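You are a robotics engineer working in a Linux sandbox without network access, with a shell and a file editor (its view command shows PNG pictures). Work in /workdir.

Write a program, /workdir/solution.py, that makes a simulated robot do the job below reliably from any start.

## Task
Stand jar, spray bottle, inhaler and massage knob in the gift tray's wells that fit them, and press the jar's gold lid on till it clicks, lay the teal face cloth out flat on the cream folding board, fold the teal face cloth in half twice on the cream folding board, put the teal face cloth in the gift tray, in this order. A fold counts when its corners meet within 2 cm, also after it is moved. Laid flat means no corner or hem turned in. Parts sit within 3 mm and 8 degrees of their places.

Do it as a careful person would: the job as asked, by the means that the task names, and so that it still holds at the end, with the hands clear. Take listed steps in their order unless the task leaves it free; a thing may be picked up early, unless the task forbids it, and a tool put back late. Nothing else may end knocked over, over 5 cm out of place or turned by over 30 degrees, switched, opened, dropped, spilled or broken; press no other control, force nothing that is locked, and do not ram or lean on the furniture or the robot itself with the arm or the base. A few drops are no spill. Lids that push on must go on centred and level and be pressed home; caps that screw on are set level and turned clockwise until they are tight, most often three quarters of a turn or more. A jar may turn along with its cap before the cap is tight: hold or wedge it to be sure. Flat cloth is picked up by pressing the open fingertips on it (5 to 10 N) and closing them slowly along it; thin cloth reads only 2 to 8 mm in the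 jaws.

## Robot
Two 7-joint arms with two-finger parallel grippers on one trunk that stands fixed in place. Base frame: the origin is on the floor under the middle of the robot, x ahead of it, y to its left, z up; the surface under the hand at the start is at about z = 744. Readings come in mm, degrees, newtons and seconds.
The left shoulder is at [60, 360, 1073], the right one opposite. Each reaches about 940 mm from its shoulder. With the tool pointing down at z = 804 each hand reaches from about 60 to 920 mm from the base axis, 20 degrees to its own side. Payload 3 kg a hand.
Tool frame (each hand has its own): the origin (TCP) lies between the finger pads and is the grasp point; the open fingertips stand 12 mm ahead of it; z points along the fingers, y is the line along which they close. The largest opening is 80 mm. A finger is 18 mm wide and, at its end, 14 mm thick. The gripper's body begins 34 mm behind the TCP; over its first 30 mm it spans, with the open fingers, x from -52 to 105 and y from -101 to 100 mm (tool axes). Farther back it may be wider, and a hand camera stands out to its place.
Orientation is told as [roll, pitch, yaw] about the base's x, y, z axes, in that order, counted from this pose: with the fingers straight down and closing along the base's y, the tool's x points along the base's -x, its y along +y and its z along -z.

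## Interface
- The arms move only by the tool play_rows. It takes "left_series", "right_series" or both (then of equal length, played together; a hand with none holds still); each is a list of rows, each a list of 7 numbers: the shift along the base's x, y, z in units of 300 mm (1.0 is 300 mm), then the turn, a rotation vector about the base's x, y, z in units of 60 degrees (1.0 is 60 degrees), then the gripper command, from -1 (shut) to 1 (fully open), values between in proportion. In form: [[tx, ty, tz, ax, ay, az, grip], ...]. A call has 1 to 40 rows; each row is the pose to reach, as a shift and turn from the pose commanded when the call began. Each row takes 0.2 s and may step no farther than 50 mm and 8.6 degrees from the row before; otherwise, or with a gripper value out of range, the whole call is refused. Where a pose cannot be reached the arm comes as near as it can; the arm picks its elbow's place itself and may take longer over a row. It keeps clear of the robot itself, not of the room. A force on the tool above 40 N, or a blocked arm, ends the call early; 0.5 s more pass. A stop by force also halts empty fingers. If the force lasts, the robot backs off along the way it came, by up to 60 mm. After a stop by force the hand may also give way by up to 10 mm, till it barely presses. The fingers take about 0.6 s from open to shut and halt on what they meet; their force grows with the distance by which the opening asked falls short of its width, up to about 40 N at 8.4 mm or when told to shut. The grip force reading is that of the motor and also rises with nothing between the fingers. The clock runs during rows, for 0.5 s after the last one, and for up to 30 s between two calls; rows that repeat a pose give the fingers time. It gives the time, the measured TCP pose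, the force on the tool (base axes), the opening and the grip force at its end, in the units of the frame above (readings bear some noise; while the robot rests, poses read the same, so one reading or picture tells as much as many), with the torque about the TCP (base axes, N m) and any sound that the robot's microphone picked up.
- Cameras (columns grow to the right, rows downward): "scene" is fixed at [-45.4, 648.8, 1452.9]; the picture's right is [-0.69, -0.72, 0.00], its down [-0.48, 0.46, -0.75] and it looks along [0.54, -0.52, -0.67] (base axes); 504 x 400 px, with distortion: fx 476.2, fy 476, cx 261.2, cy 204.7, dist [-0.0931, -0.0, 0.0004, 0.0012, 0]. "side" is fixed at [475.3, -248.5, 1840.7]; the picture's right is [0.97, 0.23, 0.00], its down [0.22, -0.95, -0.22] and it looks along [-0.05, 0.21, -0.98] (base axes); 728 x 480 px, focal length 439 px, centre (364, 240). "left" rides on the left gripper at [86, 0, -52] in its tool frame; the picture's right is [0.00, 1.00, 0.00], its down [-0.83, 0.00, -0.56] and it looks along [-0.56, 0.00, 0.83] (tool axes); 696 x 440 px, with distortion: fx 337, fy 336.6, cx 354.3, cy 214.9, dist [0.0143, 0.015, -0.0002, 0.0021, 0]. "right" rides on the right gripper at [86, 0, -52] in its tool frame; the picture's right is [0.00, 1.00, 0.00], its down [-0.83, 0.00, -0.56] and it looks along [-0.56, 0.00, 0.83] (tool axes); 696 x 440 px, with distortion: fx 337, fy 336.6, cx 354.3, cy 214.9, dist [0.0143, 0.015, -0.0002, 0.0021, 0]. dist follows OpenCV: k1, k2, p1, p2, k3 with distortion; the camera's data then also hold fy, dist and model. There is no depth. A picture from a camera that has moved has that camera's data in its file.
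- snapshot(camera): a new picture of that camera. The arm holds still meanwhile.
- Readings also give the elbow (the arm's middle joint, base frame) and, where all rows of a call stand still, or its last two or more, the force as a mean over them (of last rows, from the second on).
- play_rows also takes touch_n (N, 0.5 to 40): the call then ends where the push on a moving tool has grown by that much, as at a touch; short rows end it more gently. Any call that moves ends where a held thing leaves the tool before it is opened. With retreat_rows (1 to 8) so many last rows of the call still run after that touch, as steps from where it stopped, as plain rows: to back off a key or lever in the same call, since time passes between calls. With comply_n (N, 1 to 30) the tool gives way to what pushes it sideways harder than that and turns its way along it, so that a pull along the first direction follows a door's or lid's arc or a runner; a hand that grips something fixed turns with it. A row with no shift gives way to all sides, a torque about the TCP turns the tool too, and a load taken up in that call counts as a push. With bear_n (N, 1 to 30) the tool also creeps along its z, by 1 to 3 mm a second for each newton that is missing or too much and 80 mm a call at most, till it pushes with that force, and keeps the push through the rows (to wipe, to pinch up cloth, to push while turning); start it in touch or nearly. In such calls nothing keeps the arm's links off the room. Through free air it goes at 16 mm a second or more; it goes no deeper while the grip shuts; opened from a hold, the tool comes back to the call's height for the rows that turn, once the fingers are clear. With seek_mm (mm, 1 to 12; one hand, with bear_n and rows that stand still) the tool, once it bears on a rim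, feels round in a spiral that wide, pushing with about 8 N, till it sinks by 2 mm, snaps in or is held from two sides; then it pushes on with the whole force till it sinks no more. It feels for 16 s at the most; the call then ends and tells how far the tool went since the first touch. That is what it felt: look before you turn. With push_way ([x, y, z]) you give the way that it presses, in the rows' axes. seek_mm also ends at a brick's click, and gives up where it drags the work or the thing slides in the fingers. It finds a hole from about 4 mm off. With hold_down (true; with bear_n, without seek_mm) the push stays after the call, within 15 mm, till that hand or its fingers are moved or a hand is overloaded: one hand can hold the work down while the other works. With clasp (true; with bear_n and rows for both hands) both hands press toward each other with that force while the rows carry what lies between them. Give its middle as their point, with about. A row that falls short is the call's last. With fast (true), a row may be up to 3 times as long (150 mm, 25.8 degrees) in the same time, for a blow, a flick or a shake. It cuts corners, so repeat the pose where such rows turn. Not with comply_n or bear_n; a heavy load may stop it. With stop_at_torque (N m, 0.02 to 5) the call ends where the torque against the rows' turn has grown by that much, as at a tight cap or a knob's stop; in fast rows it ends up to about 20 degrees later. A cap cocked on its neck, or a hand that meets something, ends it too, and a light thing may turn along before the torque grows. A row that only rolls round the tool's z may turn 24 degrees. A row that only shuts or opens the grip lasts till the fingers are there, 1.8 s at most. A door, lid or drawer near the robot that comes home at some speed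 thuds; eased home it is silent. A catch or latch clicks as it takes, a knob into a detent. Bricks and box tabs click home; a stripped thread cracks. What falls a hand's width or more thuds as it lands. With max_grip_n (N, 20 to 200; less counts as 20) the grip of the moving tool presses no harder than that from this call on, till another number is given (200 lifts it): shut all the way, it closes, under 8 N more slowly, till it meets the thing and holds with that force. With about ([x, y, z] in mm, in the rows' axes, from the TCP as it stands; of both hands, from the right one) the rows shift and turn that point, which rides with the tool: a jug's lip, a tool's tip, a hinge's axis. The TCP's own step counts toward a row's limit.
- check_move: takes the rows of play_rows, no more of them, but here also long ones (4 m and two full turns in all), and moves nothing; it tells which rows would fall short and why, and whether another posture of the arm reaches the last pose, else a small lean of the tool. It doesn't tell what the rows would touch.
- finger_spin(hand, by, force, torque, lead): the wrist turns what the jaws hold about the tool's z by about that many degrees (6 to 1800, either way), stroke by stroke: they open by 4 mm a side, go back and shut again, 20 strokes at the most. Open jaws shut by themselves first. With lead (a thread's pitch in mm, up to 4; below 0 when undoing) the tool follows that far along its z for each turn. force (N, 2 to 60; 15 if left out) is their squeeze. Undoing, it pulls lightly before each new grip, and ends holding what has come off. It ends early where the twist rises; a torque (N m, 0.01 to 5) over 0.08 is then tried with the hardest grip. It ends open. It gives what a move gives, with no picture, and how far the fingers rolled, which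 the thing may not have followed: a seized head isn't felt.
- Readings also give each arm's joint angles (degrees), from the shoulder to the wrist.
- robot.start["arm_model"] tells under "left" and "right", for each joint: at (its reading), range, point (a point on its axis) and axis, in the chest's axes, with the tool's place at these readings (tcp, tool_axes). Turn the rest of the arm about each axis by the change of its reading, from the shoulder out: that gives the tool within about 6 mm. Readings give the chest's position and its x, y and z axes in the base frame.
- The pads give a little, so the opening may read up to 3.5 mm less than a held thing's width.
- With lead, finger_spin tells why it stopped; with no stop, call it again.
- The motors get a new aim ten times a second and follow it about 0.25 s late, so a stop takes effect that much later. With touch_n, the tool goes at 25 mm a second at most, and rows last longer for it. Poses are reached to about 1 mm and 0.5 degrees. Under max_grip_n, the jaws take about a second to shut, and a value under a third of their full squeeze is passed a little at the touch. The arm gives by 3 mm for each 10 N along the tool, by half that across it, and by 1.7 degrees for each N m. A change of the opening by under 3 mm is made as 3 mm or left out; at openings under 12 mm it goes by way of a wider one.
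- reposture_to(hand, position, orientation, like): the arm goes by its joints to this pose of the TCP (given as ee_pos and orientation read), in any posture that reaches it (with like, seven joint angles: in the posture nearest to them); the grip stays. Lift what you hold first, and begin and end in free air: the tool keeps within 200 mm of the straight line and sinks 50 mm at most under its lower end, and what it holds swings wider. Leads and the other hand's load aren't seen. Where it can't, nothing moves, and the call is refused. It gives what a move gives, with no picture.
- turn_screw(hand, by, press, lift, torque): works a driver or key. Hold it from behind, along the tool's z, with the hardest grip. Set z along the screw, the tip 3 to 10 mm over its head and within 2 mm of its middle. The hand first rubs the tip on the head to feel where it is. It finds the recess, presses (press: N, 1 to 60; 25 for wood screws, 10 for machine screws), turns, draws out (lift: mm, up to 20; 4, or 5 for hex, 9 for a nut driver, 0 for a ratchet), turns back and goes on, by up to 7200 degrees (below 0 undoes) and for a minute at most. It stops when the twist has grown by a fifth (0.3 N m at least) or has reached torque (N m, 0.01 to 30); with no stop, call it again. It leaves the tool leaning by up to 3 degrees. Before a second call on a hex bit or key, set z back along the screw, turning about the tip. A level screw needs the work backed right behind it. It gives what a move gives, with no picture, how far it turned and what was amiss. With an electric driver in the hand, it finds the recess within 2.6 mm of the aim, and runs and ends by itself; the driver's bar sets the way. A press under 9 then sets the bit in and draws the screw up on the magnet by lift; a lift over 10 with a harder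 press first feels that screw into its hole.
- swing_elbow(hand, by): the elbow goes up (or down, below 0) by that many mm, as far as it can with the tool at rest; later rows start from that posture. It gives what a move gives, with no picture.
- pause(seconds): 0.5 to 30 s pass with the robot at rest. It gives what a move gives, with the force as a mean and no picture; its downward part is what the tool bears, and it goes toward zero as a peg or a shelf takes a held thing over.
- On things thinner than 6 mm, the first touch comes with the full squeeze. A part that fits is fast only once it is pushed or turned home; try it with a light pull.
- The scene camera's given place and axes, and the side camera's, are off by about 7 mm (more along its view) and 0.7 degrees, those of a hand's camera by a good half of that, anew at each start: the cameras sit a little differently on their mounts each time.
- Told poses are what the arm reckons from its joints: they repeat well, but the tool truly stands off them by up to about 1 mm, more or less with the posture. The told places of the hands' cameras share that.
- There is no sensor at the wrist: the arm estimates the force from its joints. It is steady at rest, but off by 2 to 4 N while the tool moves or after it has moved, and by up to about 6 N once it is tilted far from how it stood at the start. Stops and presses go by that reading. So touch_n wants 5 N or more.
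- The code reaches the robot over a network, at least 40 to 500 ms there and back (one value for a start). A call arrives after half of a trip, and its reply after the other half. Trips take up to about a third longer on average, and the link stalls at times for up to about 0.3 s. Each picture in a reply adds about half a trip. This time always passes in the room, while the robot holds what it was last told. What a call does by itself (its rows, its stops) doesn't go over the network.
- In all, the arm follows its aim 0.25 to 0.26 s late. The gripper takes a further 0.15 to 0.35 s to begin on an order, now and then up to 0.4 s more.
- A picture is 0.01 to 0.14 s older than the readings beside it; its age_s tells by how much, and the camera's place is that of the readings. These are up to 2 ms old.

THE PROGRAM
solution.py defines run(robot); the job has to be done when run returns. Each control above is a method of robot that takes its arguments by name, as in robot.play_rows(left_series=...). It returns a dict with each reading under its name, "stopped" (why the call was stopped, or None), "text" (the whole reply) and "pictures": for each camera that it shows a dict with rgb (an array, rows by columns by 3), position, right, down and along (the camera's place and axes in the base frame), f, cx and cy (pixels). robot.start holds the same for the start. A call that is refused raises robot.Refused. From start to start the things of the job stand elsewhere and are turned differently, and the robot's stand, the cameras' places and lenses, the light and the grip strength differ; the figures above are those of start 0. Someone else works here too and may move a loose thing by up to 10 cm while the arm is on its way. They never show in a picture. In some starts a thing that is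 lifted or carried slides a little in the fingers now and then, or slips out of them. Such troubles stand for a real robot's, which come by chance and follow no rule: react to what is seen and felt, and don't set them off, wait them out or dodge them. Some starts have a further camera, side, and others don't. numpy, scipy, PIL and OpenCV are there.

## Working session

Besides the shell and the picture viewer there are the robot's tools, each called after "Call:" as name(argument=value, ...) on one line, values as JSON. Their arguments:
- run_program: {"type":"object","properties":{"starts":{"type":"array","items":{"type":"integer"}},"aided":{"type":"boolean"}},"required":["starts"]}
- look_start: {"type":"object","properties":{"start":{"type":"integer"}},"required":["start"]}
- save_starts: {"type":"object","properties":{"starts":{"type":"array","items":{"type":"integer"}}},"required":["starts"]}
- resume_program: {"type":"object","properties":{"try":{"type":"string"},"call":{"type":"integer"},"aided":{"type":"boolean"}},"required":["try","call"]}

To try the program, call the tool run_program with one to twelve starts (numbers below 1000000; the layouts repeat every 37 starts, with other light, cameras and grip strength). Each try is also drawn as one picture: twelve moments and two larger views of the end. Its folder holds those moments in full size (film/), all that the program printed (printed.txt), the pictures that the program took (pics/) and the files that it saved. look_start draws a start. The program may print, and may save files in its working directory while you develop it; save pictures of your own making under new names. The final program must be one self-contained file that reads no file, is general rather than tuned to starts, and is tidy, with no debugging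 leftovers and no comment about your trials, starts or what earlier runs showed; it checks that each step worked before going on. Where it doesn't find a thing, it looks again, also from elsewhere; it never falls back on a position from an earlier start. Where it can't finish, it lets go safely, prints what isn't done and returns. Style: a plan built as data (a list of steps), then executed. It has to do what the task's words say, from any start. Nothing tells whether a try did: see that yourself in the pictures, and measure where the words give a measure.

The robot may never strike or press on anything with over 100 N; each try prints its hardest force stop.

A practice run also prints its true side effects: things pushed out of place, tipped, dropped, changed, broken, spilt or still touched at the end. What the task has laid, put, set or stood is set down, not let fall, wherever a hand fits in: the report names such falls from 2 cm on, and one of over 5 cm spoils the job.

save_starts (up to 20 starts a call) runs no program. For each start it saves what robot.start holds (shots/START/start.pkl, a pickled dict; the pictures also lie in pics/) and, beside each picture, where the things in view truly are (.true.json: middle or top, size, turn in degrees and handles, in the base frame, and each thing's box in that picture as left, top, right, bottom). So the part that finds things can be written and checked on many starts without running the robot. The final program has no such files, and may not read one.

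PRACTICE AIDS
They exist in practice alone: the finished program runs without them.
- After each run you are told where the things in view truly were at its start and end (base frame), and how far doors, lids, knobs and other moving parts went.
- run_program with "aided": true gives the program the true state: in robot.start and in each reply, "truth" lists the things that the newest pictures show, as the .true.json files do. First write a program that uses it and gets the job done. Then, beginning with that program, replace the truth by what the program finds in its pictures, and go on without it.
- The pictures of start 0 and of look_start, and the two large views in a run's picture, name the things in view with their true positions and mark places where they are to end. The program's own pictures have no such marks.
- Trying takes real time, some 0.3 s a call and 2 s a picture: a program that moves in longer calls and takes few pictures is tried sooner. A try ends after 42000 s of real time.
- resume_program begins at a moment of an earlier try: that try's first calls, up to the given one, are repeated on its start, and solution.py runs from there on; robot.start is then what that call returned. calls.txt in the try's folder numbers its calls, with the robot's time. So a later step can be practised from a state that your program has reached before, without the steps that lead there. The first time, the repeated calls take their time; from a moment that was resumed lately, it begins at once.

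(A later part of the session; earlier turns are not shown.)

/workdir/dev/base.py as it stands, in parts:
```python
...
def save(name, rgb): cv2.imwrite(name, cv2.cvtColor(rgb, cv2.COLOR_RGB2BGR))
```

View /workdir/runs/055_start163/film.png

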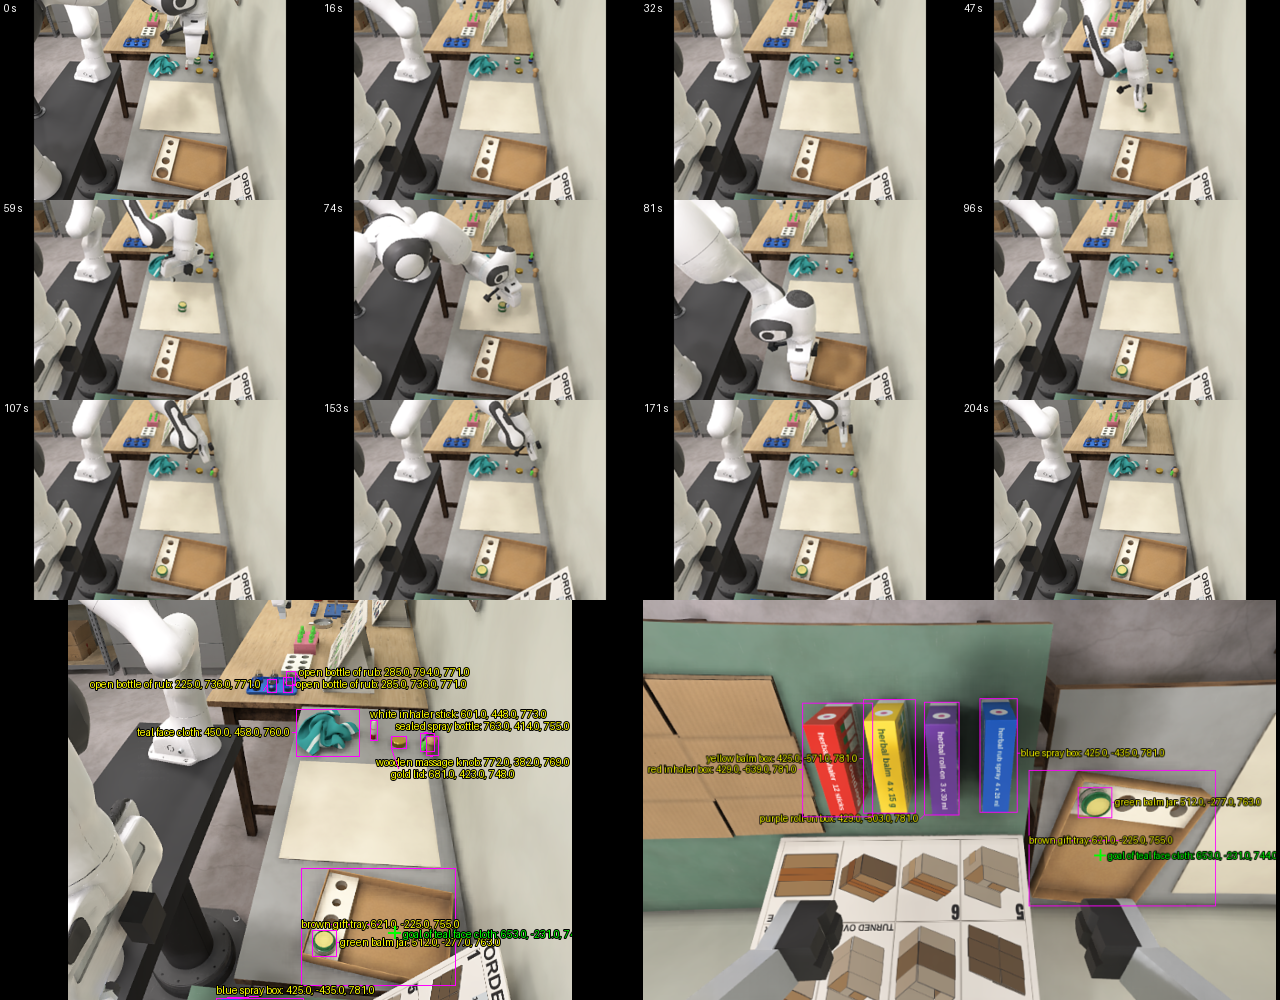

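```bash
cd /workdir; cat src/65_rigid.py
```

```text
# ---------------------------------------------------------------- packing the round things

TRIES = 16

# What a hand carries. In the tool frame, `held` is its stance, and `rest` the foot and axes that are to be set upright.
Load = namedtuple("Load", "hand thing held rest pattern opening")


class Packer(Worker):
    """Brings the round things to their places, by way of the board where one hand cannot do it alone."""

    def pack(self, thing):
        for _ in range(TRIES):
            if thing not in self.room.stances:
                self.search_thing(thing)
            if any(self.at_place(thing) and self.accept(thing) for _ in range(2)):
                return True
            moved, spot, grasp = self.next_transfer(thing)
            if grasp is None:
                self.nudge(thing)
            elif self.take(moved, grasp):
                if spot is None and self.arms.width(grasp.hand) < moved.grip_width + 1.5:
                    self.put_lid_on() if thing is LID else self.put_in_well()
                if self.load:
                    self.set_down(spot)
        raise Trouble(f"the {thing.name} did not get to its place")

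    def at_place(self, thing):
        stance = self.room.stances[thing]
        return stands(stance) and dist(stance.p, self.place_of(thing)) < 5

    def next_transfer(self, thing):
        """What to move next for this thing's sake: (which thing, spot on the board or None for its place, grasp or None)."""
        room = self.room
        here, goal, without = room.stances[thing], self.place_of(thing), (JAR,) if thing is LID else ()
        options = [(cost, None, take) for cost, take, _ in room.transfers(thing, here, goal, without)[:1]
                   if room.stands_level(thing, here)]
        staged = any(dist(thing.middle(here)[:2], spot[:2]) < 20 for spot in room.free_spots(thing))
        if not (options and (staged or options[0][0] < 70)):
            for spot in room.free_spots(thing):
                there = room.transfers(thing, here, spot) if dist(here.p, spot) > 20 or not stands(here) else []
                onward = there and room.transfers(thing, upright(spot), goal, without)
                if onward:
                    options.append((there[0][0] + onward[0][0] + 40, spot, there[0][1]))
                    if there[0][2].cost + onward[0][1].cost < 60:
                        break
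        if not stands(here) and not (staged and options):
            for spot in room.free_spots(thing)[:3]:
                options += [(cost + 250, spot, take) for cost, take, _ in room.transfers(thing, here, spot, laying=True)[:1]]
        if min(options, key=first, default=[math.inf])[0] > 450:
            for spot, laying in itertools.product(room.free_spots(thing)[:2], (False,) if stands(here) else (False, True)):
                options += [(cost + 250 + 100 * laying, spot, take) for cost, take, _ in room.transfers(thing, here, spot, (), laying, True)[:1]]
        _, spot, take = min(options, key=first, default=(0, None, None))
        if take and take.cost < 100:
            return thing, spot, take
        neighbours = [t for t in room.stances if t is not thing and t not in self.placed and dist(room.stances[t].p, here.p) < 170]
        for other in sorted(neighbours, key=lambda t: dist(room.stances[t].p, here.p)):
            eased = min((g.cost for hand in HANDS for g in room.grasps(hand, thing, here, [other] if take else neighbours)), default=math.inf)
            if eased < (take.cost - 50 if take else math.inf):
                for aside in reversed(room.free_spots(other)):
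                    for _, taking, putting in room.transfers(other, room.stances[other], aside)[:1]:
                        if dist(aside, here.p) > 170 and putting.cost < 60:
                            return other, aside, taking
        return thing, spot, take

    def nudge(self, thing):
        """Push a thing that no hand can take toward the open board, with shut fingers."""
        push = self.room.pushing(thing)
        if push is None:
            raise Trouble(f"no hand finds room to move the {thing.name}")
        arms, (_, hand, start, end) = self.arms, push
        self.room.failures.append(Grasp(0, hand, start, 0, 0))
        if not (self.travel(hand, shifted(start, 70 * UP), 0.0) or arms.go(hand, shifted(start, 45 * UP))):
            arms.go(hand, start, touch_n=6)
            sunk = max(arms.pose(hand).p[2] - start.p[2] - 6, 0) * UP
            arms.go(hand, *(shifted(between(start, end, share), sunk) for share in (0.25, 1)), touch_n=20, ease=False)
        arms.go(hand, shifted(arms.pose(hand), 80 * UP))
        self.search_thing(thing)

    def take(self, thing, grasp):
        """Grip the thing. Returns whether it is in the hand."""
        arms, room, (_, hand, pose, width, opening) = self.arms, self.room, grasp
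        expected = room.stances[thing]
        rise = thing.hull(expected)[:, 2].max() - pose.p[2] + FINGERTIP + 8
        above = shifted(pose, (rise + 25) * UP)
        stop = self.travel(hand, above, opening)
        view = arms.look(hand)
        self.note_things(view)
        seen = self.note_thing(view, thing)
        if not seen:
            self.search_thing(thing)
        stance = room.stances[thing]
        if dist(stance.p, expected.p) > 8 or stance.R[:, 2] @ expected.R[:, 2] < 0.99:
            return False
        if not seen:
            stop = self.travel(hand, above, opening)
        height = (pose.p - expected.p) @ expected.R[:, 2]
        pose = shifted(pose, stance.p - expected.p + height * (stance.R - expected.R)[:, 2])
        if not (stop or arms.go(hand, shifted(pose, rise * UP)) or arms.go(hand, pose, touch_n=9)):
            arms.grip(hand, 0.0)
            if -5 < arms.width(hand) - width < 8:
                view, across_jaws, axis = arms.look(hand), pose.R[:, 1], stance.R[:, 2]
                skew = wrap(math.degrees(math.asin(np.clip(axis @ across_jaws, -1, 1))), 90)
                R = turn(np.cross(across_jaws, axis), skew) @ stance.R
                stance = fit_outline([view], thing, Pose(thing.middle(stance) - thing.height / 2 * R[:, 2], R), reaches=(4.0, 2.0))
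                held = relative(view.hand, stance)
                self.load = Load(hand, thing, held, held, Pattern(view, thing, stance), opening)
                del room.stances[thing]
                return True
            arms.grip(hand, opening)
        room.failures.append(grasp)
        arms.go(hand, shifted(arms.pose(hand), (rise + 25) * UP))
        return False

    def load_stance(self):
        return absolute(self.arms.pose(self.load.hand), self.load.held)

    def carry(self, base, height, without=()):
        """Bring the load to that height over `base` and look at it. Returns the picture, or None."""
        hand, thing, held, rest, _, opening = self.load
        put = self.room.putting(hand, rest, base, opening, without)
        if put.cost == math.inf:
            return None
        stop = self.travel(hand, holding_pose(rest, put.yaw, base + height * UP), 0.0, load=thing.hull(held), step=32.0)
        view = self.look_at_load()
        return None if stop else view

    def look_at_load(self, swings=(0,)):
        """A picture, by which a load that has slid is measured anew; None if it is lost."""
        hand, thing, held, rest, pattern, _ = self.load
        if self.arms.dropped(hand):
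            self.let_go()
            self.search_thing(thing)
            return None
        view = self.arms.look(hand)
        now = relative(view.hand, pattern.follow(view, self.load_stance(), swings))
        log('inhand', thing.name, now.p - held.p, round(lean_for(now) - lean_for(held), 1)) #DBG
        self.load = self.load._replace(held=now, rest=absolute(now, relative(held, rest)))
        thing.shadow(view, self.load_stance(), view.hidden)
        return view

    def let_go(self, stance=None):
        """Open the jaws a little and rise clear of the load, which is to be left at that stance."""
        arms, (hand, thing, *_, opening) = self.arms, self.load
        stance = self.room.stances[thing] = stance or self.load_stance()
        self.load = None
        arms.grip(hand, opening - 4)
        here = arms.pose(hand)
        arms.go(hand, Pose(at_height(here.p, max(thing.hull(stance)[:, 2].max(), here.p[2] - 20) + FINGERTIP + 30), here.R))

    def lower(self, base, beyond):
        """Bring the load's foot to just over `base`, and on down till it touches."""
        arms, hand, rest = self.arms, self.load.hand, self.load.rest
        yaw = angles_of(arms.pose(hand).R)[0]
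        heights = [h for h in (20, 5) if h < absolute(arms.pose(hand), rest).p[2] - base[2] or h == 5]
        if arms.go(hand, *(holding_pose(rest, yaw, base + h * UP) for h in heights)) is None:
            arms.go(hand, holding_pose(rest, yaw, base - beyond * UP), touch_n=6)

    def feel_in(self, mouth, depth):
        """Lower the load over or into a mouth, trying places round it while it meets the rim. Returns whether it went."""
        arms, (hand, thing, held, *_) = self.arms, self.load
        yaw = angles_of(arms.pose(hand).R)[0]
        offsets = [np.zeros(3), *(at_height(2.5 * direction(yaw + angle), 0) for angle in (0, 180, 60, 240, 120, 300))]
        while offsets and abs(lean_for(self.load.held) - lean_for(held)) < 13:
            self.lower(mouth + offsets.pop(0), depth + 4)
            felt = self.load_stance()
            log('depth', felt.p - mouth + depth * UP) #DBG
            if arms.dropped(hand):
                return True
            if felt.p[2] > mouth[2] - depth / 2:
                self.look_at_load(swings=range(-16, 17, 2))
            seen = self.load_stance()
            if seen.p[2] < mouth[2] - depth / 2 and stands(seen):
                return True
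            arms.go(hand, shifted(arms.pose(hand), max(mouth[2] + 6 - seen.p[2], 3) * UP))
            toward_rim = (felt.R - seen.R)[:, 2].round(2)       # the foot swings to the side on which it was held up
            offsets.sort(key=lambda offset: offset @ toward_rim * (-1 if thing is LID else 1))
        arms.go(hand, shifted(arms.pose(hand), 30 * UP))
        return False

    def set_down(self, spot=None):
        """Stand the load on the board: on that spot, else on the first that will do; failing that, lay it there."""
        thing = self.load.thing
        for laying, base in itertools.product((False, True), ([] if spot is None else [spot]) + self.room.free_spots(thing)):
            if laying:
                self.load = self.load._replace(rest=on_its_side(thing, self.load.held))
            if self.carry(base, 25):
                self.lower(base, 10)
                self.let_go(upright(base))
                if laying:
                    self.search_thing(thing)
            if self.load is None:
                return
        raise Trouble(f"the {thing.name} could not be set down")

    def find_tray_again(self):
        """Look from higher up for a tray that is no longer where it was."""
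        hand, thing, held = self.load[:3]
        self.follow(hand, self.room.viewpoint(hand, at_height(self.room.tray.middle, RIM_Z), 330) or PARK[hand], 0.0,
                    load=thing.hull(held), step=32.0)
        view = self.look_at_load()
        return view is not None and self.note_tray(view)

    def trails_cloth(self, view):
        """Whether the picture shows the cloth round the load's foot, at a place where it did not lie."""
        thing, stance = self.load.thing, self.load_stance()
        round_foot = thing.revolve(np.full(3, thing.radius + 6), np.array([-5, 5, 15])) @ stance.R.T + stance.p
        behind = view.on_plane(view.project(round_foot), CLOTH_Z)
        cloth = sight_cloth(view, behind.min(0) - 100, behind.max(0) + 100)
        log('trails', cloth and (cloth.area, cloth.covers(behind).sum())) #DBG
        return cloth is not None and sum(cloth.covers(behind) & ~self.room.near_cloth(behind)) > 10

    def strip_cloth(self):
        """Trail the clinging cloth over the board, pinch it with the free hand, and draw the load out of it."""
        arms, room, (hand, _, _, rest, *_) = self.arms, self.room, self.load
        free, way = OTHER[hand], direction(SIDE[hand] * 75)
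        start = room.board + (-100, 0) - 170 * way
        *trail, pull = (absolute(Pose(at_height(start + along * way, BOARD_Z + height), turn(at_height(across(way), 0), slant)),
                                 holding_pose(rest, SIDE[hand] * -15, np.zeros(3)))
                        for along, height, slant in ((0, 400, 0), (130, 320, 0), (270, 230, 15), (370, 130, 35), (490, 320, 40)))
        _, pose = room.reaching(free, at_height(start + 140 * way, BOARD_Z + FINGERTIP + 2), heading(way))
        if arms.go(hand, shifted(arms.pose(hand), 200 * UP), *trail, step=30.0) or self.follow(free, shifted(pose, 110 * UP), CLOTH_BITE):
            return
        tail = sight_cloth(arms.look(free), pose.p[:2] - 70, pose.p[:2] + 70, 400)
        if tail:
            arms.pinch({free: Pose(at_height(tail.middle, pose.p[2]), pose.R)}, CLOTH_BITE)
            arms.go(hand, pull, touch_n=25)
            arms.grip(free, CLOTH_BITE)
            arms.go(free, shifted(arms.pose(free), 150 * UP))
        self.note_cloth(arms.look(free))

    def over_place(self, height, aim, without=()):
        """Carry the load over its place, which `aim` measures in a picture. Returns that place, or None."""
        thing = self.load.thing
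        for _ in range(3):
            expected = self.place_of(thing)
            view = self.carry(expected, height, without)
            if view is None:
                return None
            if self.trails_cloth(view):
                self.strip_cloth()
                continue
            place = aim(view)
            if place is not None and dist(place, expected) < 8:
                return place
            if place is None and not self.find_tray_again():
                return None
        return None

    def put_in_well(self):
        thing = self.load.thing
        well = self.over_place(70, lambda view: self.place_of(thing) if self.note_tray(view, thing.name) else None)
        if well is not None and self.feel_in(at_height(well, INSERT_Z), INSERT_Z - well[2]):
            self.let_go(upright(well))

    def seat_on_jar(self, view):
        jar = fit_outline([view], JAR, self.room.stances[JAR], lowest=INSERT_Z + 2)
        return jar.p + LID_SEAT * UP if edge_match(view, JAR, jar, INSERT_Z + 2) > 0.7 else None

    def put_lid_on(self):
        arms, hand = self.arms, self.load.hand
        seat = self.over_place(60, self.seat_on_jar, (JAR,))
        arms.sounds.clear()
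        if seat is not None and self.feel_in(seat + (JAR.height - LID_SEAT) * UP, JAR.height - LID_SEAT + 2):
            if not arms.dropped(hand):
                arms.press(hand, 12, 6)
            self.let_go(upright(self.place_of(LID)))

    def press_lid(self):
        """Bear on the lid's middle with shut fingers till it clicks."""
        arms, room = self.arms, self.room
        for _ in range(3):
            lid = room.stances[LID]
            ways = [(grasp.cost + dist(arms.pose(hand).p, lid.p) / 30, hand, grasp.pose.R)
                    for hand in HANDS for grasp in room.grasps(hand, LID, lid)]
            if "snap" in arms.sounds or not ways:
                break
            _, hand, R = min(ways, key=first)
            offset = LID.height * UP - R @ (9 * np.clip(-angles_of(R)[1] / 5, -1, 1), 0, FINGERTIP)
            self.travel(hand, Pose(lid.p + offset + 45 * UP, R), 60.0)
            view = arms.look(hand)
            with self.hiding(view, LID):
                seen = confirm(view, LID, lid)[1]
            log('lid seen', seen and seen.p - lid.p) #DBG
            if seen is None or dist(seen.p, lid.p) > 6:
                if not self.accept(LID):
                    return False
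                seen = lid = room.stances[LID]
                self.travel(hand, Pose(lid.p + offset + 45 * UP, R), 60.0)
            on_top = Pose(at_height((seen.p + lid.p) / 2, lid.p[2]) + offset, R)
            arms.go(hand, shifted(on_top, 25 * UP), shifted(on_top, 7 * UP), opening=0.0)
            arms.go(hand, shifted(on_top, -3 * UP), touch_n=8)
            arms.press(hand, 30, 8)
            if "snap" not in arms.sounds:
                arms.go(hand, shifted(arms.pose(hand), -9 * UP), step=1.5, ease=False)
            arms.go(hand, shifted(on_top, 50 * UP))
        if "snap" not in arms.sounds:
            print("No click was heard from the lid.")
        return True

    def sits_home(self, view, thing):
        place = self.place_of(thing)
        with self.hiding(view, thing):
            stance = fit_outline([view], thing, upright(place), lowest=INSERT_Z + 2)
            edges = edge_match(view, thing, stance, INSERT_Z + 2)
            tinted = tint_match(view, thing, stance) if place[2] + thing.tinted[1] > RIM_Z else 1.0
            with view.without({thing: stance}):
                around, seen = view.sample(at_height(stance.p[:2] + (thing.radius + 5) * ring(36), INSERT_Z)[None])
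        wedged = thing is JAR and (around[seen][:, 0] < -0.3).sum() > 2     # its green side lies over the well's rim
        log('home', thing.name, stance.p - place, round(edges, 2), round(tinted, 2), wedged) #DBG
        return edges > 0.7 and tinted > 0.4 and dist(stance.p, place) < 4.5 and not wedged

    def accept(self, thing):
        """Check in two pictures, aslant and from above, that the thing is at its place; if not, find out where it is."""
        place = self.place_of(thing)
        hands = sorted(HANDS, key=lambda hand: dist(self.arms.pose(hand).p, place))
        self.placed.add(thing)
        self.room.stances[thing] = upright(place)
        votes = [self.sits_home(self.arms.look(hands[0]), thing)]
        for yaw, aslant in ((0, 0), (-SIDE[hands[0]] * 60, 25), (0, 25)):
            view = self.view_of(self.place_of(thing), 240, hands, yaw, aslant)
            votes.append(self.sits_home(view, thing) or self.note_tray(view) and self.sits_home(view, thing))
            if sum(votes) == 2:
                return True
        self.placed.discard(thing)
        self.search_thing(thing)
        return False

    def see_tray(self):
        """Look down on the tray's wells and bring its place up to date. Returns the picture."""
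        for _ in range(2):
            wells = at_height(self.room.tray.point((0, INSERT_FROM)), RIM_Z)
            view = self.view_of(wells, 260, self.nearest_hands(wells))
            if self.note_tray(view) and self.room.tray.covers(wells):
                break
            with contextlib.suppress(Trouble):
                self.search(self.note_tray, wells[:2] - self.room.board, "gift tray")
        return view

    def check_things(self):
        view = self.see_tray()
        return all(self.sits_home(view, thing) or self.accept(thing) for thing in THINGS[1:])

    def empty_hands(self):
        """Set down what is still held."""
        with contextlib.suppress(Trouble):
            if self.load:
                self.set_down()
        if self.load:
            pose = self.arms.pose(self.load.hand)
            self.arms.go(self.load.hand, Pose(at_height(pose.p, TABLE_Z + FINGERTIP), pose.R), touch_n=6)
            self.let_go()
```

```bash
cd /workdir; cat src/50_room.py
```

```text
# ---------------------------------------------------------------- what is where, and how to keep clear of it

Block = namedtuple("Block", "x y half_x half_y yaw rounding top soft", defaults=(False,))
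Grasp = namedtuple("Grasp", "cost hand pose width opening")
Putting = namedtuple("Putting", "cost yaw")

LEANS = (0, 10, 18, 25, 32, 40, 46)
FALLEN_LEANS = (-58, -50, -35, -18, 0, 12, 22, 30, 38)
MOST_YAW = 172
YAWS = range(-170, 171, 10)
GRIP_SLACK = 16.0       # the jaws open this much wider than what they are to take
CLOTH_BITE = 40.0       # their usual opening for a pinch of cloth


def gaps(points, blocks):
    """For each point and block: the distance beside it, and the height above it."""
    x, y, half_x, half_y, yaw, rounding, top, _ = np.array(blocks, np.float32).T
    points = points.astype(np.float32)
    dx, dy = points[:, :1] - x, points[:, 1:2] - y
    c, s = np.cos(np.radians(yaw)), np.sin(np.radians(yaw))
    u, v = np.abs(dx * c + dy * s) - half_x, np.abs(dy * c - dx * s) - half_y
    return np.hypot(np.maximum(u, 0), np.maximum(v, 0)) + np.minimum(np.maximum(u, v), 0) - rounding, points[:, 2:] - top


def tip_depth(lean):
    """How far the fingertips of a leaning hand reach below its TCP."""
    return FINGERTIP * math.cos(math.radians(lean)) + 9 * abs(math.sin(math.radians(lean)))


def yaws_along(angle):
    return [np.clip(wrap(angle + side), -MOST_YAW, MOST_YAW) for side in (0, 180)]


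def lean_for(held):
    """The lean of the hand at which a held thing is upright."""
    return math.degrees(math.atan2(-held.R[0, 2], -held.R[2, 2]))


def by_its_ends(held):
    return abs(held.R[1, 2]) > 0.7


def holding_pose(held, yaw, base):
    """The hand that holds a thing upright with its foot at `base`."""
    R = tool(yaw, -lean_for(held))
    return Pose(base - R @ held.p, R)


def on_its_side(thing, held):
    """What counts as a held thing's foot and upright axes when it is to be laid down."""
    R = tool() if by_its_ends(held) else tool(0, -wrap(lean_for(held) - 90, 180))
    stance = absolute(Pose(np.zeros(3), R), held)
    return relative(Pose(np.zeros(3), R), upright(at_height(thing.middle(stance), thing.bottom(stance))))


class Room:
    """The places of the board, the tray, the things and the cloth, as last seen."""

    def __init__(self, board):
        self.board = board
        self.low, self.high = board + TABLE_LOW, board + TABLE_HIGH
        self.wall = board[0] + WALL_X
        self.tray = None
        self.stances = {}
        self.cloth = []
        self.failures = []

    def floor_at(self, xy):
        """The height of the surface there, or None off the table."""
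        xy = np.asarray(xy)[:2]
        if (xy < self.low - 12).any() or (xy > self.high + 12).any():
            return None
        if self.tray and self.tray.covers(xy):
            return INSERT_Z if self.tray.local(xy)[1] > INSERT_FROM else TRAY_FLOOR_Z
        return BOARD_Z if (np.abs(xy - self.board) < BOARD_HALF).all() else TABLE_Z

    def near_cloth(self, points):
        return np.array([any(dist(point[:2], block[:2]) < 55 for block in self.cloth) for point in points])

    def stands_level(self, thing, stance):
        return stands(stance) and len({self.floor_at(stance.p[:2] + offset) for offset in thing.profile[1, 0] * ring(8)}) == 1

    def blocks(self, without=()):
        found = [Block(*(self.low + self.high) / 2, *(self.high - self.low) / 2, 0, 0, TABLE_Z),
                 Block(*self.board, BOARD_HALF, BOARD_HALF, 0, 0, BOARD_Z)]
        for low, high, top in KEEP_OUT:
            found.append(Block(*(self.board + np.add(low, high) / 2), *np.subtract(high, low) / 2, 0, 0, top))
        if self.tray:
            (x, y), wall = TRAY_HALF, TRAY_WALL / 2
            parts = [((0, 0), (x, y), TRAY_FLOOR_Z), ((0, (y + INSERT_FROM) / 2), (x, (y - INSERT_FROM) / 2), INSERT_Z)]
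            for side in (-1, 1):
                parts += [((side * (x - wall), 0), (wall, y), RIM_Z), ((0, side * (y - wall)), (x, wall), RIM_Z)]
            found += [Block(*self.tray.point(middle), *half, self.tray.yaw, 0, top) for middle, half, top in parts]
        for thing, stance in self.stances.items():
            if thing not in without:
                found += thing.blocks(stance)
        return found + self.cloth

    def hard_blocks(self):
        return [block for block in self.blocks() if not block.soft]

    def crowding(self, hand, pose, opening, blocks):
        """What speaks against this pose of the hand; infinite where it is out of reach or touches something."""
        reach = reach_left(hand, pose)
        if reach < 0:
            return math.inf
        points = pose.p + hand_points(opening) @ pose.R.T
        wall = self.wall - points[:, 0].max()
        beside, above = gaps(points[points[:, 2] < pose.p[2] + 130], blocks)
        clear = np.maximum(beside, above).min(0)
        soft = np.array([block.soft for block in blocks])
        if wall < 4 or (clear[~soft] < 2.5).any():
            return math.inf
        return float((np.maximum(12 - clear[~soft], 0) ** 2).sum() + 4 * max(5 - clear[soft].min(initial=5), 0)
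                     + max(15 - wall, 0) ** 2 + 0.2 * max(20 - reach, 0) ** 2)

    def near(self, point, without=()):
        return [block for block in self.blocks(without) if gaps(point[None], [block])[0] < 220]

    def usual_holds(self, thing, stance):
        """Poses of the hand round a thing's upper end: (cost, pose, width, opening)."""
        axis, widths = stance.R[:, 2], (thing.grip_width, thing.grip_width + GRIP_SLACK)
        if tilt(stance) < 20:
            foot = stance.p - (np.clip(stance.p[0] + 27 - self.wall, 0, 6), 0, 0)
            for lean, yaw in itertools.product(LEANS, YAWS):
                yield 0.5 * lean, Pose(foot + (thing.grip_height - FINGERTIP + tip_depth(lean)) * axis, tool(yaw, -lean)), *widths
            return
        height = min(thing.grip_height, thing.height + 2)
        if tilt(stance) > 120:
            height = thing.height - height
            widths = thing.width_at(height) + np.array([0, GRIP_SLACK])
        point = stance.p + height * axis
        for lean, yaw in itertools.product(FALLEN_LEANS, yaws_along(heading(axis)) if tilt(stance) < 160 else YAWS):
            lowest = max(self.floor_at(point[:2] + 22 * direction(yaw + side)) or TABLE_Z for side in (-90, 90))
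            yield 0.5 * abs(lean), Pose(at_height(point, max(point[2], lowest + 3 + tip_depth(lean))), tool(yaw, -lean)), *widths

    def awkward_holds(self, thing, stance):
        """Other poses of the hand, for a thing in a tight place: anywhere along it, askew, or by its ends."""
        axis = stance.R[:, 2]
        if not 20 < tilt(stance) < 160:
            ways = [(0, thing.height - 4 if axis[2] > 0 else 4, yaw, 0) for yaw in YAWS]
        else:
            ways = [(abs(skew) + 40 * abs(share - 0.5), share * thing.height, yaw, skew) for share in (0.15, 0.33, 0.5, 0.67, 0.85)
                    for skew in (0, -22, 22) for yaw in yaws_along(heading(axis) + skew)]
        holds = [(cost, stance.p + height * axis, yaw, thing.width_at(height), abs(skew) / 2) for cost, height, yaw, skew in ways]
        if abs(axis[2]) < 0.25:
            holds += [(25, thing.middle(stance), yaw, thing.height, 0) for yaw in yaws_along(heading(axis) + 90)]
        for (cost, point, yaw, width, extra), lean, high, slack in itertools.product(holds, FALLEN_LEANS, (0, 1), (GRIP_SLACK, 7)):
            if width + extra + 6 < 80:
                pose = Pose(point + high * (tip_depth(lean) - 4) * UP, tool(yaw, -lean))
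                yield 30 + cost + 0.5 * abs(lean) + 10 * high - 2 * (slack - GRIP_SLACK), pose, width, min(width + extra + slack, 80)

    def misgiving(self, hand, pose):
        """What speaks against a pose like those that have failed."""
        return sum(80 for other in self.failures if other.hand == hand and dist(other.pose.p, pose.p) < 10 and turn_between(other.pose, pose) < 22)

    def landings(self, thing, share, way):
        """Where a fingertip may come down to shove a thing: behind it, or else on its back. (cost, point, length of the stroke)"""
        stance = self.stances[thing]
        point = stance.p + share * thing.height * stance.R[:, 2]
        offsets = (point - thing.hull(stance))[:, :2]
        behind = (offsets @ way)[np.abs(offsets @ across(way)) < 20].max(initial=0) + 22
        floors = [self.floor_at(point[:2] + along * way) for along in (-behind, 0, 35, 130)]
        if None not in floors:
            yield 0, at_height(point[:2] - behind * way, max(floors[:3]) + 5), behind + 35
        radius = np.interp(share * thing.height, *thing.profile.T[::-1])
        top = thing.hull(stance)[:, 2].max() if stands(stance) else max(point[2], TABLE_Z + radius) + radius
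        if floors[-1] is not None:
            for part, depth in itertools.product((1.2, 0.6, 0.2, -0.1, -0.4), (4, 9, 14)):
                yield 450 - 250 * part - 3 * depth, at_height(point[:2] - part * radius * way, top - depth), part * radius + 40

    def pushing(self, thing):
        """The best way to shove a thing by one of its ends: (cost, hand, first pose, last pose), or None."""
        middle, found = thing.middle(self.stances[thing]), []
        blocks, others = self.near(middle), self.near(middle, (thing,))
        goal = self.tray.point(COMPARTMENT) if self.tray.covers(middle) else \
            self.board if middle[0] < self.wall - 110 else np.array([self.board[0], middle[1]])
        for way, share in itertools.product(ring(12), (0.2, 0.8)):
            for (penalty, point, stroke), hand, lean, yaw in itertools.product(
                    self.landings(thing, share, way), HANDS, (0, 22, 30, 35, 37), range(-90, 91, 30)):
                start = Pose(point + tip_depth(lean) * UP, tool(yaw, -lean))
                end = shifted(start, at_height(stroke * way, 0))
                cost = penalty + 700 * (1 - way @ unit(goal - middle[:2])) + 0.5 * lean + self.misgiving(hand, start)
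                least = min(found, key=first, default=[math.inf])[0]
                if cost < least and (cost := cost + self.crowding(hand, start, 0, others if penalty else blocks)) < least:
                    found.append((cost + max(self.crowding(hand, between(start, end, part), 0, others) for part in (0.5, 1)), hand, start, end))
        return min((push for push in found if push[0] < math.inf), key=first, default=None)

    def grasps(self, hand, thing, stance, without=(), awkward=False):
        """The best way to hold the thing for each slant that it may have between the fingers."""
        blocks, best = self.near(stance.p, (thing, *without)), {}
        for cost, pose, width, opening in (self.awkward_holds if awkward else self.usual_holds)(thing, stance):
            slant = round(lean_for(relative(pose, stance)) / 3)
            cost += 0.05 * abs(angles_of(pose.R)[0] - bearing(hand, stance.p))
            cost += self.misgiving(hand, pose)
            least = best[slant].cost if slant in best else math.inf
            if cost < least and (cost := cost + self.crowding(hand, pose, round(opening), blocks)) < least:
                best[slant] = Grasp(cost, hand, pose, width, opening)
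        return list(best.values())

    def putting(self, hand, held, base, opening, without=()):
        """The best way to stand a held thing at `base`; its cost is infinite if there is none."""
        blocks = self.near(base, without)
        if by_its_ends(held) or not -80 < lean_for(held) < 50:
            return Putting(math.inf, 0)
        return min(Putting(self.crowding(hand, holding_pose(held, yaw, base), round(opening), blocks)
                           + 0.05 * abs(yaw - bearing(hand, base)), yaw) for yaw in YAWS)

    def transfers(self, thing, stance, goal, without=(), laying=False, awkward=False):
        """The ways for one hand to stand, or lay, the thing at `goal`: (cost, taking, putting), the best first."""
        found = []
        for hand in HANDS:
            for take in self.grasps(hand, thing, stance, awkward=awkward):
                held = relative(take.pose, stance)
                rest = on_its_side(thing, held) if laying else held
                put = self.putting(hand, rest, goal, take.opening, (thing, *without))
                if put.cost < math.inf:
                    found.append((take.cost + put.cost + 0.5 * abs(lean_for(rest)), take, put))
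        return sorted(found, key=first)

    def reaching(self, hand, point, yaw):
        """The hand at this point, leaning, swung round and raised no more than it has to be: (cost, pose)."""
        axis = at_height(across(direction(bearing(hand, point))), 0)
        blocks = self.hard_blocks()
        for rise, swing in itertools.product((0, 14), (0, 20, -20)):
            poses = [(lean, Pose(point + rise * UP, turn(axis, -lean) @ tool(yaw + swing))) for lean in (0, 8, 16, 22, 27, 35, -12, -25)]
            cost, pose = min(((self.crowding(hand, pose, CLOTH_BITE, blocks) + abs(lean), pose) for lean, pose in poses), key=first)
            if cost < math.inf:
                break
        return cost + abs(swing) + 2 * rise, pose

    def pinching(self, hand, pinch, bite):
        """The ways to set the open fingertips on the cloth, one on each side of its edge: (cost, yaw, pose)."""
        middle = pinch.edge + bite.depth * pinch.inward
        floor = self.floor_at(middle) or TABLE_Z
        blocks, found = self.near(at_height(middle, floor)), []
        for side, lean in itertools.product((90, -90), (0, 12, -12, 22, -22, 32, -32)):
            yaw = wrap(heading(pinch.inward) + side)
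            R = turn(at_height(across(pinch.inward), 0), -bite.roll) @ tool(yaw, -lean)
            pose = Pose(at_height(middle, floor + tip_depth(lean) + 2 + (bite.opening / 2 + 7) * math.sin(math.radians(bite.roll))), R)
            found.append((self.crowding(hand, shifted(pose, 10 * UP), bite.opening, blocks) + 2 * abs(lean), yaw, pose))
        return sorted((option for option in found if option[0] < math.inf), key=first)

    def free_spots(self, thing):
        """Places on the board with room for a hand, those that both hands reach best first."""
        spots = [at_height(self.board + offset, BOARD_Z) for offset in itertools.product((-130, -40, 50), (-120, 0, 120))]
        spots = [s for s in spots if all(dist(s[:2], stance.p[:2]) > 80 for t, stance in self.stances.items() if t is not thing)]
        return sorted(spots, key=lambda s: (self.near_cloth([s])[0], max(dist(s, SHOULDER[hand]) for hand in HANDS)))

    def path(self, hand, start, goal, opening, load=None, without=(), margin=14.0):
        """Poses from `start` to `goal`: up, across as low as things allow, and down. `load` is points in the tool frame."""
        count = max(math.ceil(dist(start.p[:2], goal.p[:2]) / 15), math.ceil(turn_between(start, goal) / 5), 1)
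        shape = hand_points(opening) if load is None else np.vstack([hand_points(opening), load])
        blocks, poses = self.blocks(without), []
        for k in range(count + 1):
            pose = between(start, goal, k / count)
            if 0 < k < count:
                pose = shifted(pose, -max(stretch(hand, pose) - 703, 0) * at_height(direction(bearing(hand, pose.p)), 0))
                pose = shifted(pose, (-max((pose.p + shape @ pose.R.T)[:, 0].max() - self.wall + 10, 0), 0, 0))
            beside, above = gaps(pose.p + shape @ pose.R.T, blocks)
            poses.append(shifted(pose, max(margin - above[beside < margin + 4].min(initial=margin), 0) * UP))
        heights = ndimage.maximum_filter1d([pose.p[2] for pose in poses], 5)
        steps = np.arange(count + 1)
        heights = (heights - 12.0 * np.abs(steps[:, None] - steps)).max(1)
        poses = [Pose(at_height(pose.p, z), pose.R) for pose, z in zip(poses, heights)]
        path = [start]
        for pose in poses + [goal]:
            if dist(pose.p, path[-1].p) > 0.5 or turn_between(pose, path[-1]) > 0.2:
                path.append(pose)
        return path[1:] or [goal]

    def viewpoint(self, hand, target, height, yaw=0.0, aslant=0.0):
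        """A pose from which the hand's camera, that high above it, sees the target well, from straight above or aslant."""
        options = []
        for pitch, aside, swing in itertools.product((22, 12, 2, -8, -18), (0, 8, 16), (0, 0.5, 1)):
            toward, slant = yaw + swing * (bearing(hand, target) - yaw), CAMERA_TILT - pitch - 7 + aside
            R = tool(toward, pitch)
            camera = at_height(target[:2] - height * math.tan(math.radians(slant)) * direction(toward), target[2] + height)
            pose = Pose(camera - R @ CAMERA_SPOT, R)
            if reach_left(hand, pose) > 5 and (pose.p + hand_points(80) @ R.T)[:, 0].max() < self.wall - 20:
                options.append((abs(slant - aslant) + 2 * aside + 0.2 * abs(toward - yaw), pose))
        return min(options, key=first, default=(0, None))[1]
```

```bash
cd /workdir; python3 - <<'E'
from PIL import Image, ImageDraw
d='runs/055_start163/pics/'
fs=['062_left','067_left','074_left','077_left','087_left','090_left']
W=Image.new('RGB',(696*2,440*3))
for k,f in enumerate(fs):
    im=Image.open(d+f+'.png').convert('RGB'); ImageDraw.Draw(im).text((5,5),f,fill=(255,0,0)); W.paste(im,(696*(k%2),440*(k//2)))
W.save('scratch/m163.png')
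E
sed -n 1,135p src/30_things.py
```

```text
# ---------------------------------------------------------------- the round things

def tilt(stance):
    return math.degrees(math.acos(np.clip(stance.R[2, 2], -1, 1)))


def stands(stance):
    return tilt(stance) < 7


class Thing:
    """A round thing: its profile (radius, height), the tint that gives it away, and where it is gripped."""

    def __init__(self, name, profile, tint, spread, tinted, grip_height, grip_width):
        self.name, self.tint, self.spread, self.tinted = name, tint, spread, tinted
        self.grip_height, self.grip_width = grip_height, grip_width
        self.profile = np.array(profile, float)
        self.radius, self.height = self.profile.max(0)
        line = np.vstack([[0, 0], self.profile, [0, self.height]])
        length = np.concatenate([[0], np.linalg.norm(np.diff(line, axis=0), axis=1).cumsum()])
        steps = np.arange(0, length[-1], 0.05)
        line = ndimage.gaussian_filter1d([np.interp(steps, length, c) for c in line.T], 12, mode="nearest")
        dr, dz = np.gradient(line, axis=1)
        slope = np.unwrap(np.arctan2(-dr, dz))
        progress = steps / 1.5 + np.concatenate([[0], np.abs(np.diff(slope)).cumsum()]) / 0.12
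        keep = np.unique(progress.astype(int), return_index=True)[1]
        self.surface = self.revolve(*line[:, keep])
        self.normals = self.revolve(np.cos(slope[keep]), np.sin(slope[keep]))

    @staticmethod
    def revolve(r, z, count=72):
        return np.dstack([r[:, None, None] * ring(count), np.repeat(z[:, None], count, 1)])

    def middle(self, stance):
        return stance.p + self.height / 2 * stance.R[:, 2]

    def width_at(self, height):
        """Its width under a finger at that height."""
        return 2 * np.interp(height + np.linspace(-8, 8, 9), *self.profile.T[::-1]).max()

    def bottom(self, stance):
        return self.hull(stance)[:, 2].min()

    def resting(self, R, xy, floor):
        """Its stance with these axes on that floor, with its middle over xy."""
        stance = Pose(at_height(xy, floor) - self.height / 2 * R[:, 2], R)
        return shifted(stance, (floor - self.bottom(stance)) * UP)

    def blocks(self, stance):
        """Columns that cover it."""
        radii = np.maximum.accumulate(self.profile[::-1, 0])[::-1]
        if stands(stance):
            return [Block(*stance.p[:2], 0, 0, 0, r, stance.p[2] + z) for r, z in zip(radii[:-1], self.profile[1:, 1])]
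        heights = np.linspace(0.1, 0.9, 5) * self.height
        return [Block(x, y, 0, 0, 0, r, z + r) for (x, y, z), r in
                zip(stance.p + heights[:, None] * stance.R[:, 2], np.interp(heights, *self.profile.T[::-1]) + 2)]

    def hull(self, stance):
        return self.revolve(*self.profile.T, 12).reshape(-1, 3) @ stance.R.T + stance.p

    def shadow(self, view, stance, mask):
        """Fill the pixels that the thing covers."""
        rings = self.revolve(*self.profile.T, 24) @ stance.R.T + stance.p
        pixels = np.round(view.project(rings) * 16).astype(np.int32)
        for a, b in zip(pixels, pixels[1:]):
            cv2.fillConvexPoly(mask, cv2.convexHull(np.vstack([a, b])), 1, shift=4)
        return mask

    def outline(self, view, stance, lowest=0.0):
        """The surface points on the thing's outline in this view, above a height, with their normals."""
        points, normals = self.surface @ stance.R.T + stance.p, self.normals @ stance.R.T
        facing = ((points - view.place) * normals).sum(-1) < 0
        rim = facing != np.roll(facing, 1, 1)
        rim[1:] |= facing[1:] != facing[:-1]
        rim &= points[..., 2] > lowest
        points, normals = points[rim], normals[rim]
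        pixel = view.pixel_size(stance.p)
        own = self.shadow(view, stance, np.zeros_like(view.hidden))
        free = view.sample((points + normals * 2.5 * pixel)[None], own)[0][0] == 0
        return points[free], normals[free]

    def marks(self, view, stance):
        """Points of its tinted part that face the camera."""
        low, high = self.tinted
        points, normals = self.surface[:, ::4] @ stance.R.T + stance.p, self.normals[:, ::4] @ stance.R.T
        rays = view.place - points
        facing = (rays * normals).sum(-1) > 0.3 * np.linalg.norm(rays, axis=-1)
        heights = self.surface[:, ::4, 2]
        return points[facing & (heights >= low) & (heights <= high)]


JAR = Thing("jar", [(20.8, 0), (22, 1.5), (22, 28), (20.5, 30), (18.7, 30.5), (18.7, 38)],
            (0.02, -0.42), (0.06, 0.07), (37.9, 38), 43.0, 37.4)
BOTTLE = Thing("spray bottle", [(13, 0), (15, 2.5), (15, 33), (13.5, 38), (10, 42), (10, 55.5), (7.5, 56.5),
                                (7.5, 76), (6, 78)], (-0.75, -0.78), (0.2, 0.2), (44, 78), 52.0, 20.0)
INHALER = Thing("inhaler", [(7.6, 0), (8.4, 1), (8.4, 52), (7.4, 59), (4.3, 65.5)],
                (0.95, -0.15), (0.27, 0.25), (1, 15), 51.0, 16.8)
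KNOB = Thing("massage knob", [(11.3, 0), (12, 1.5), (12, 19), (9.9, 25), (9.4, 33.5), (15.3, 39.3), (18.3, 42.3),
                              (18.6, 46), (17.2, 50), (14.4, 54), (8.8, 57), (3, 58)],
             (0.18, -0.24), (0.06, 0.07), (2, 58), 49.0, 37.0)
LID = Thing("gold lid", [(21.7, 0), (22, 0.5), (22, 14), (20, 16)], (0.16, -0.76), (0.1, 0.16), (6, 16), 19.0, 44.0)
THINGS = (JAR, BOTTLE, INHALER, KNOB, LID)


def colour_edges(view, points, normals, reach):
    """How far along each normal the colour changes most sharply, and how sharp that is."""
    offsets = np.linspace(-reach, reach, 41)
    values, seen = view.sample(points[:, None] + normals[:, None] * offsets[:, None])
    step = offsets[1] - offsets[0]
    pixel = view.pixel_size(points.mean(0))
    change = ndimage.gaussian_filter1d(values * np.float32([2, 2, 1]), max(1.0, 0.5 * pixel / step), axis=1,
                                       order=1, mode="nearest")
    sharp = np.linalg.norm(change, axis=-1) * pixel / step * seen.all(1)[:, None]
    sharp = np.minimum(sharp, 0.15) + 0.1 * sharp
    best = (sharp * np.exp(-0.3 * (offsets / reach) ** 2)).argmax(1)
    return offsets[best], np.where((best > 1) & (best < len(offsets) - 2), sharp.max(1), 0)


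SLIDING = np.eye(6)[:2]
SWIVELLING = np.vstack([SLIDING, [0, 0, 0, 0, 0, 0.03]])
TUMBLING = np.diag([1, 1, 1, 0.03, 0.03, 0.03])


def fit_outline(views, thing, stance, ways=SLIDING, reaches=(6.0, 3.0, 2.0), lowest=0.0):
    """Move a stance along `ways` (rows of shift and turn vector) till the outline lies on the pictures' edges."""
    for reach in reaches:
        outlines = [(view, *thing.outline(view, stance, lowest)) for view in views]
        found = [(points, normals, *colour_edges(view, points, normals, reach))
                 for view, points, normals in outlines if len(points) > 20]
        if not found:
            break
        points, normals, offsets, sharp = map(np.concatenate, zip(*found))
        middle = thing.middle(stance)
```

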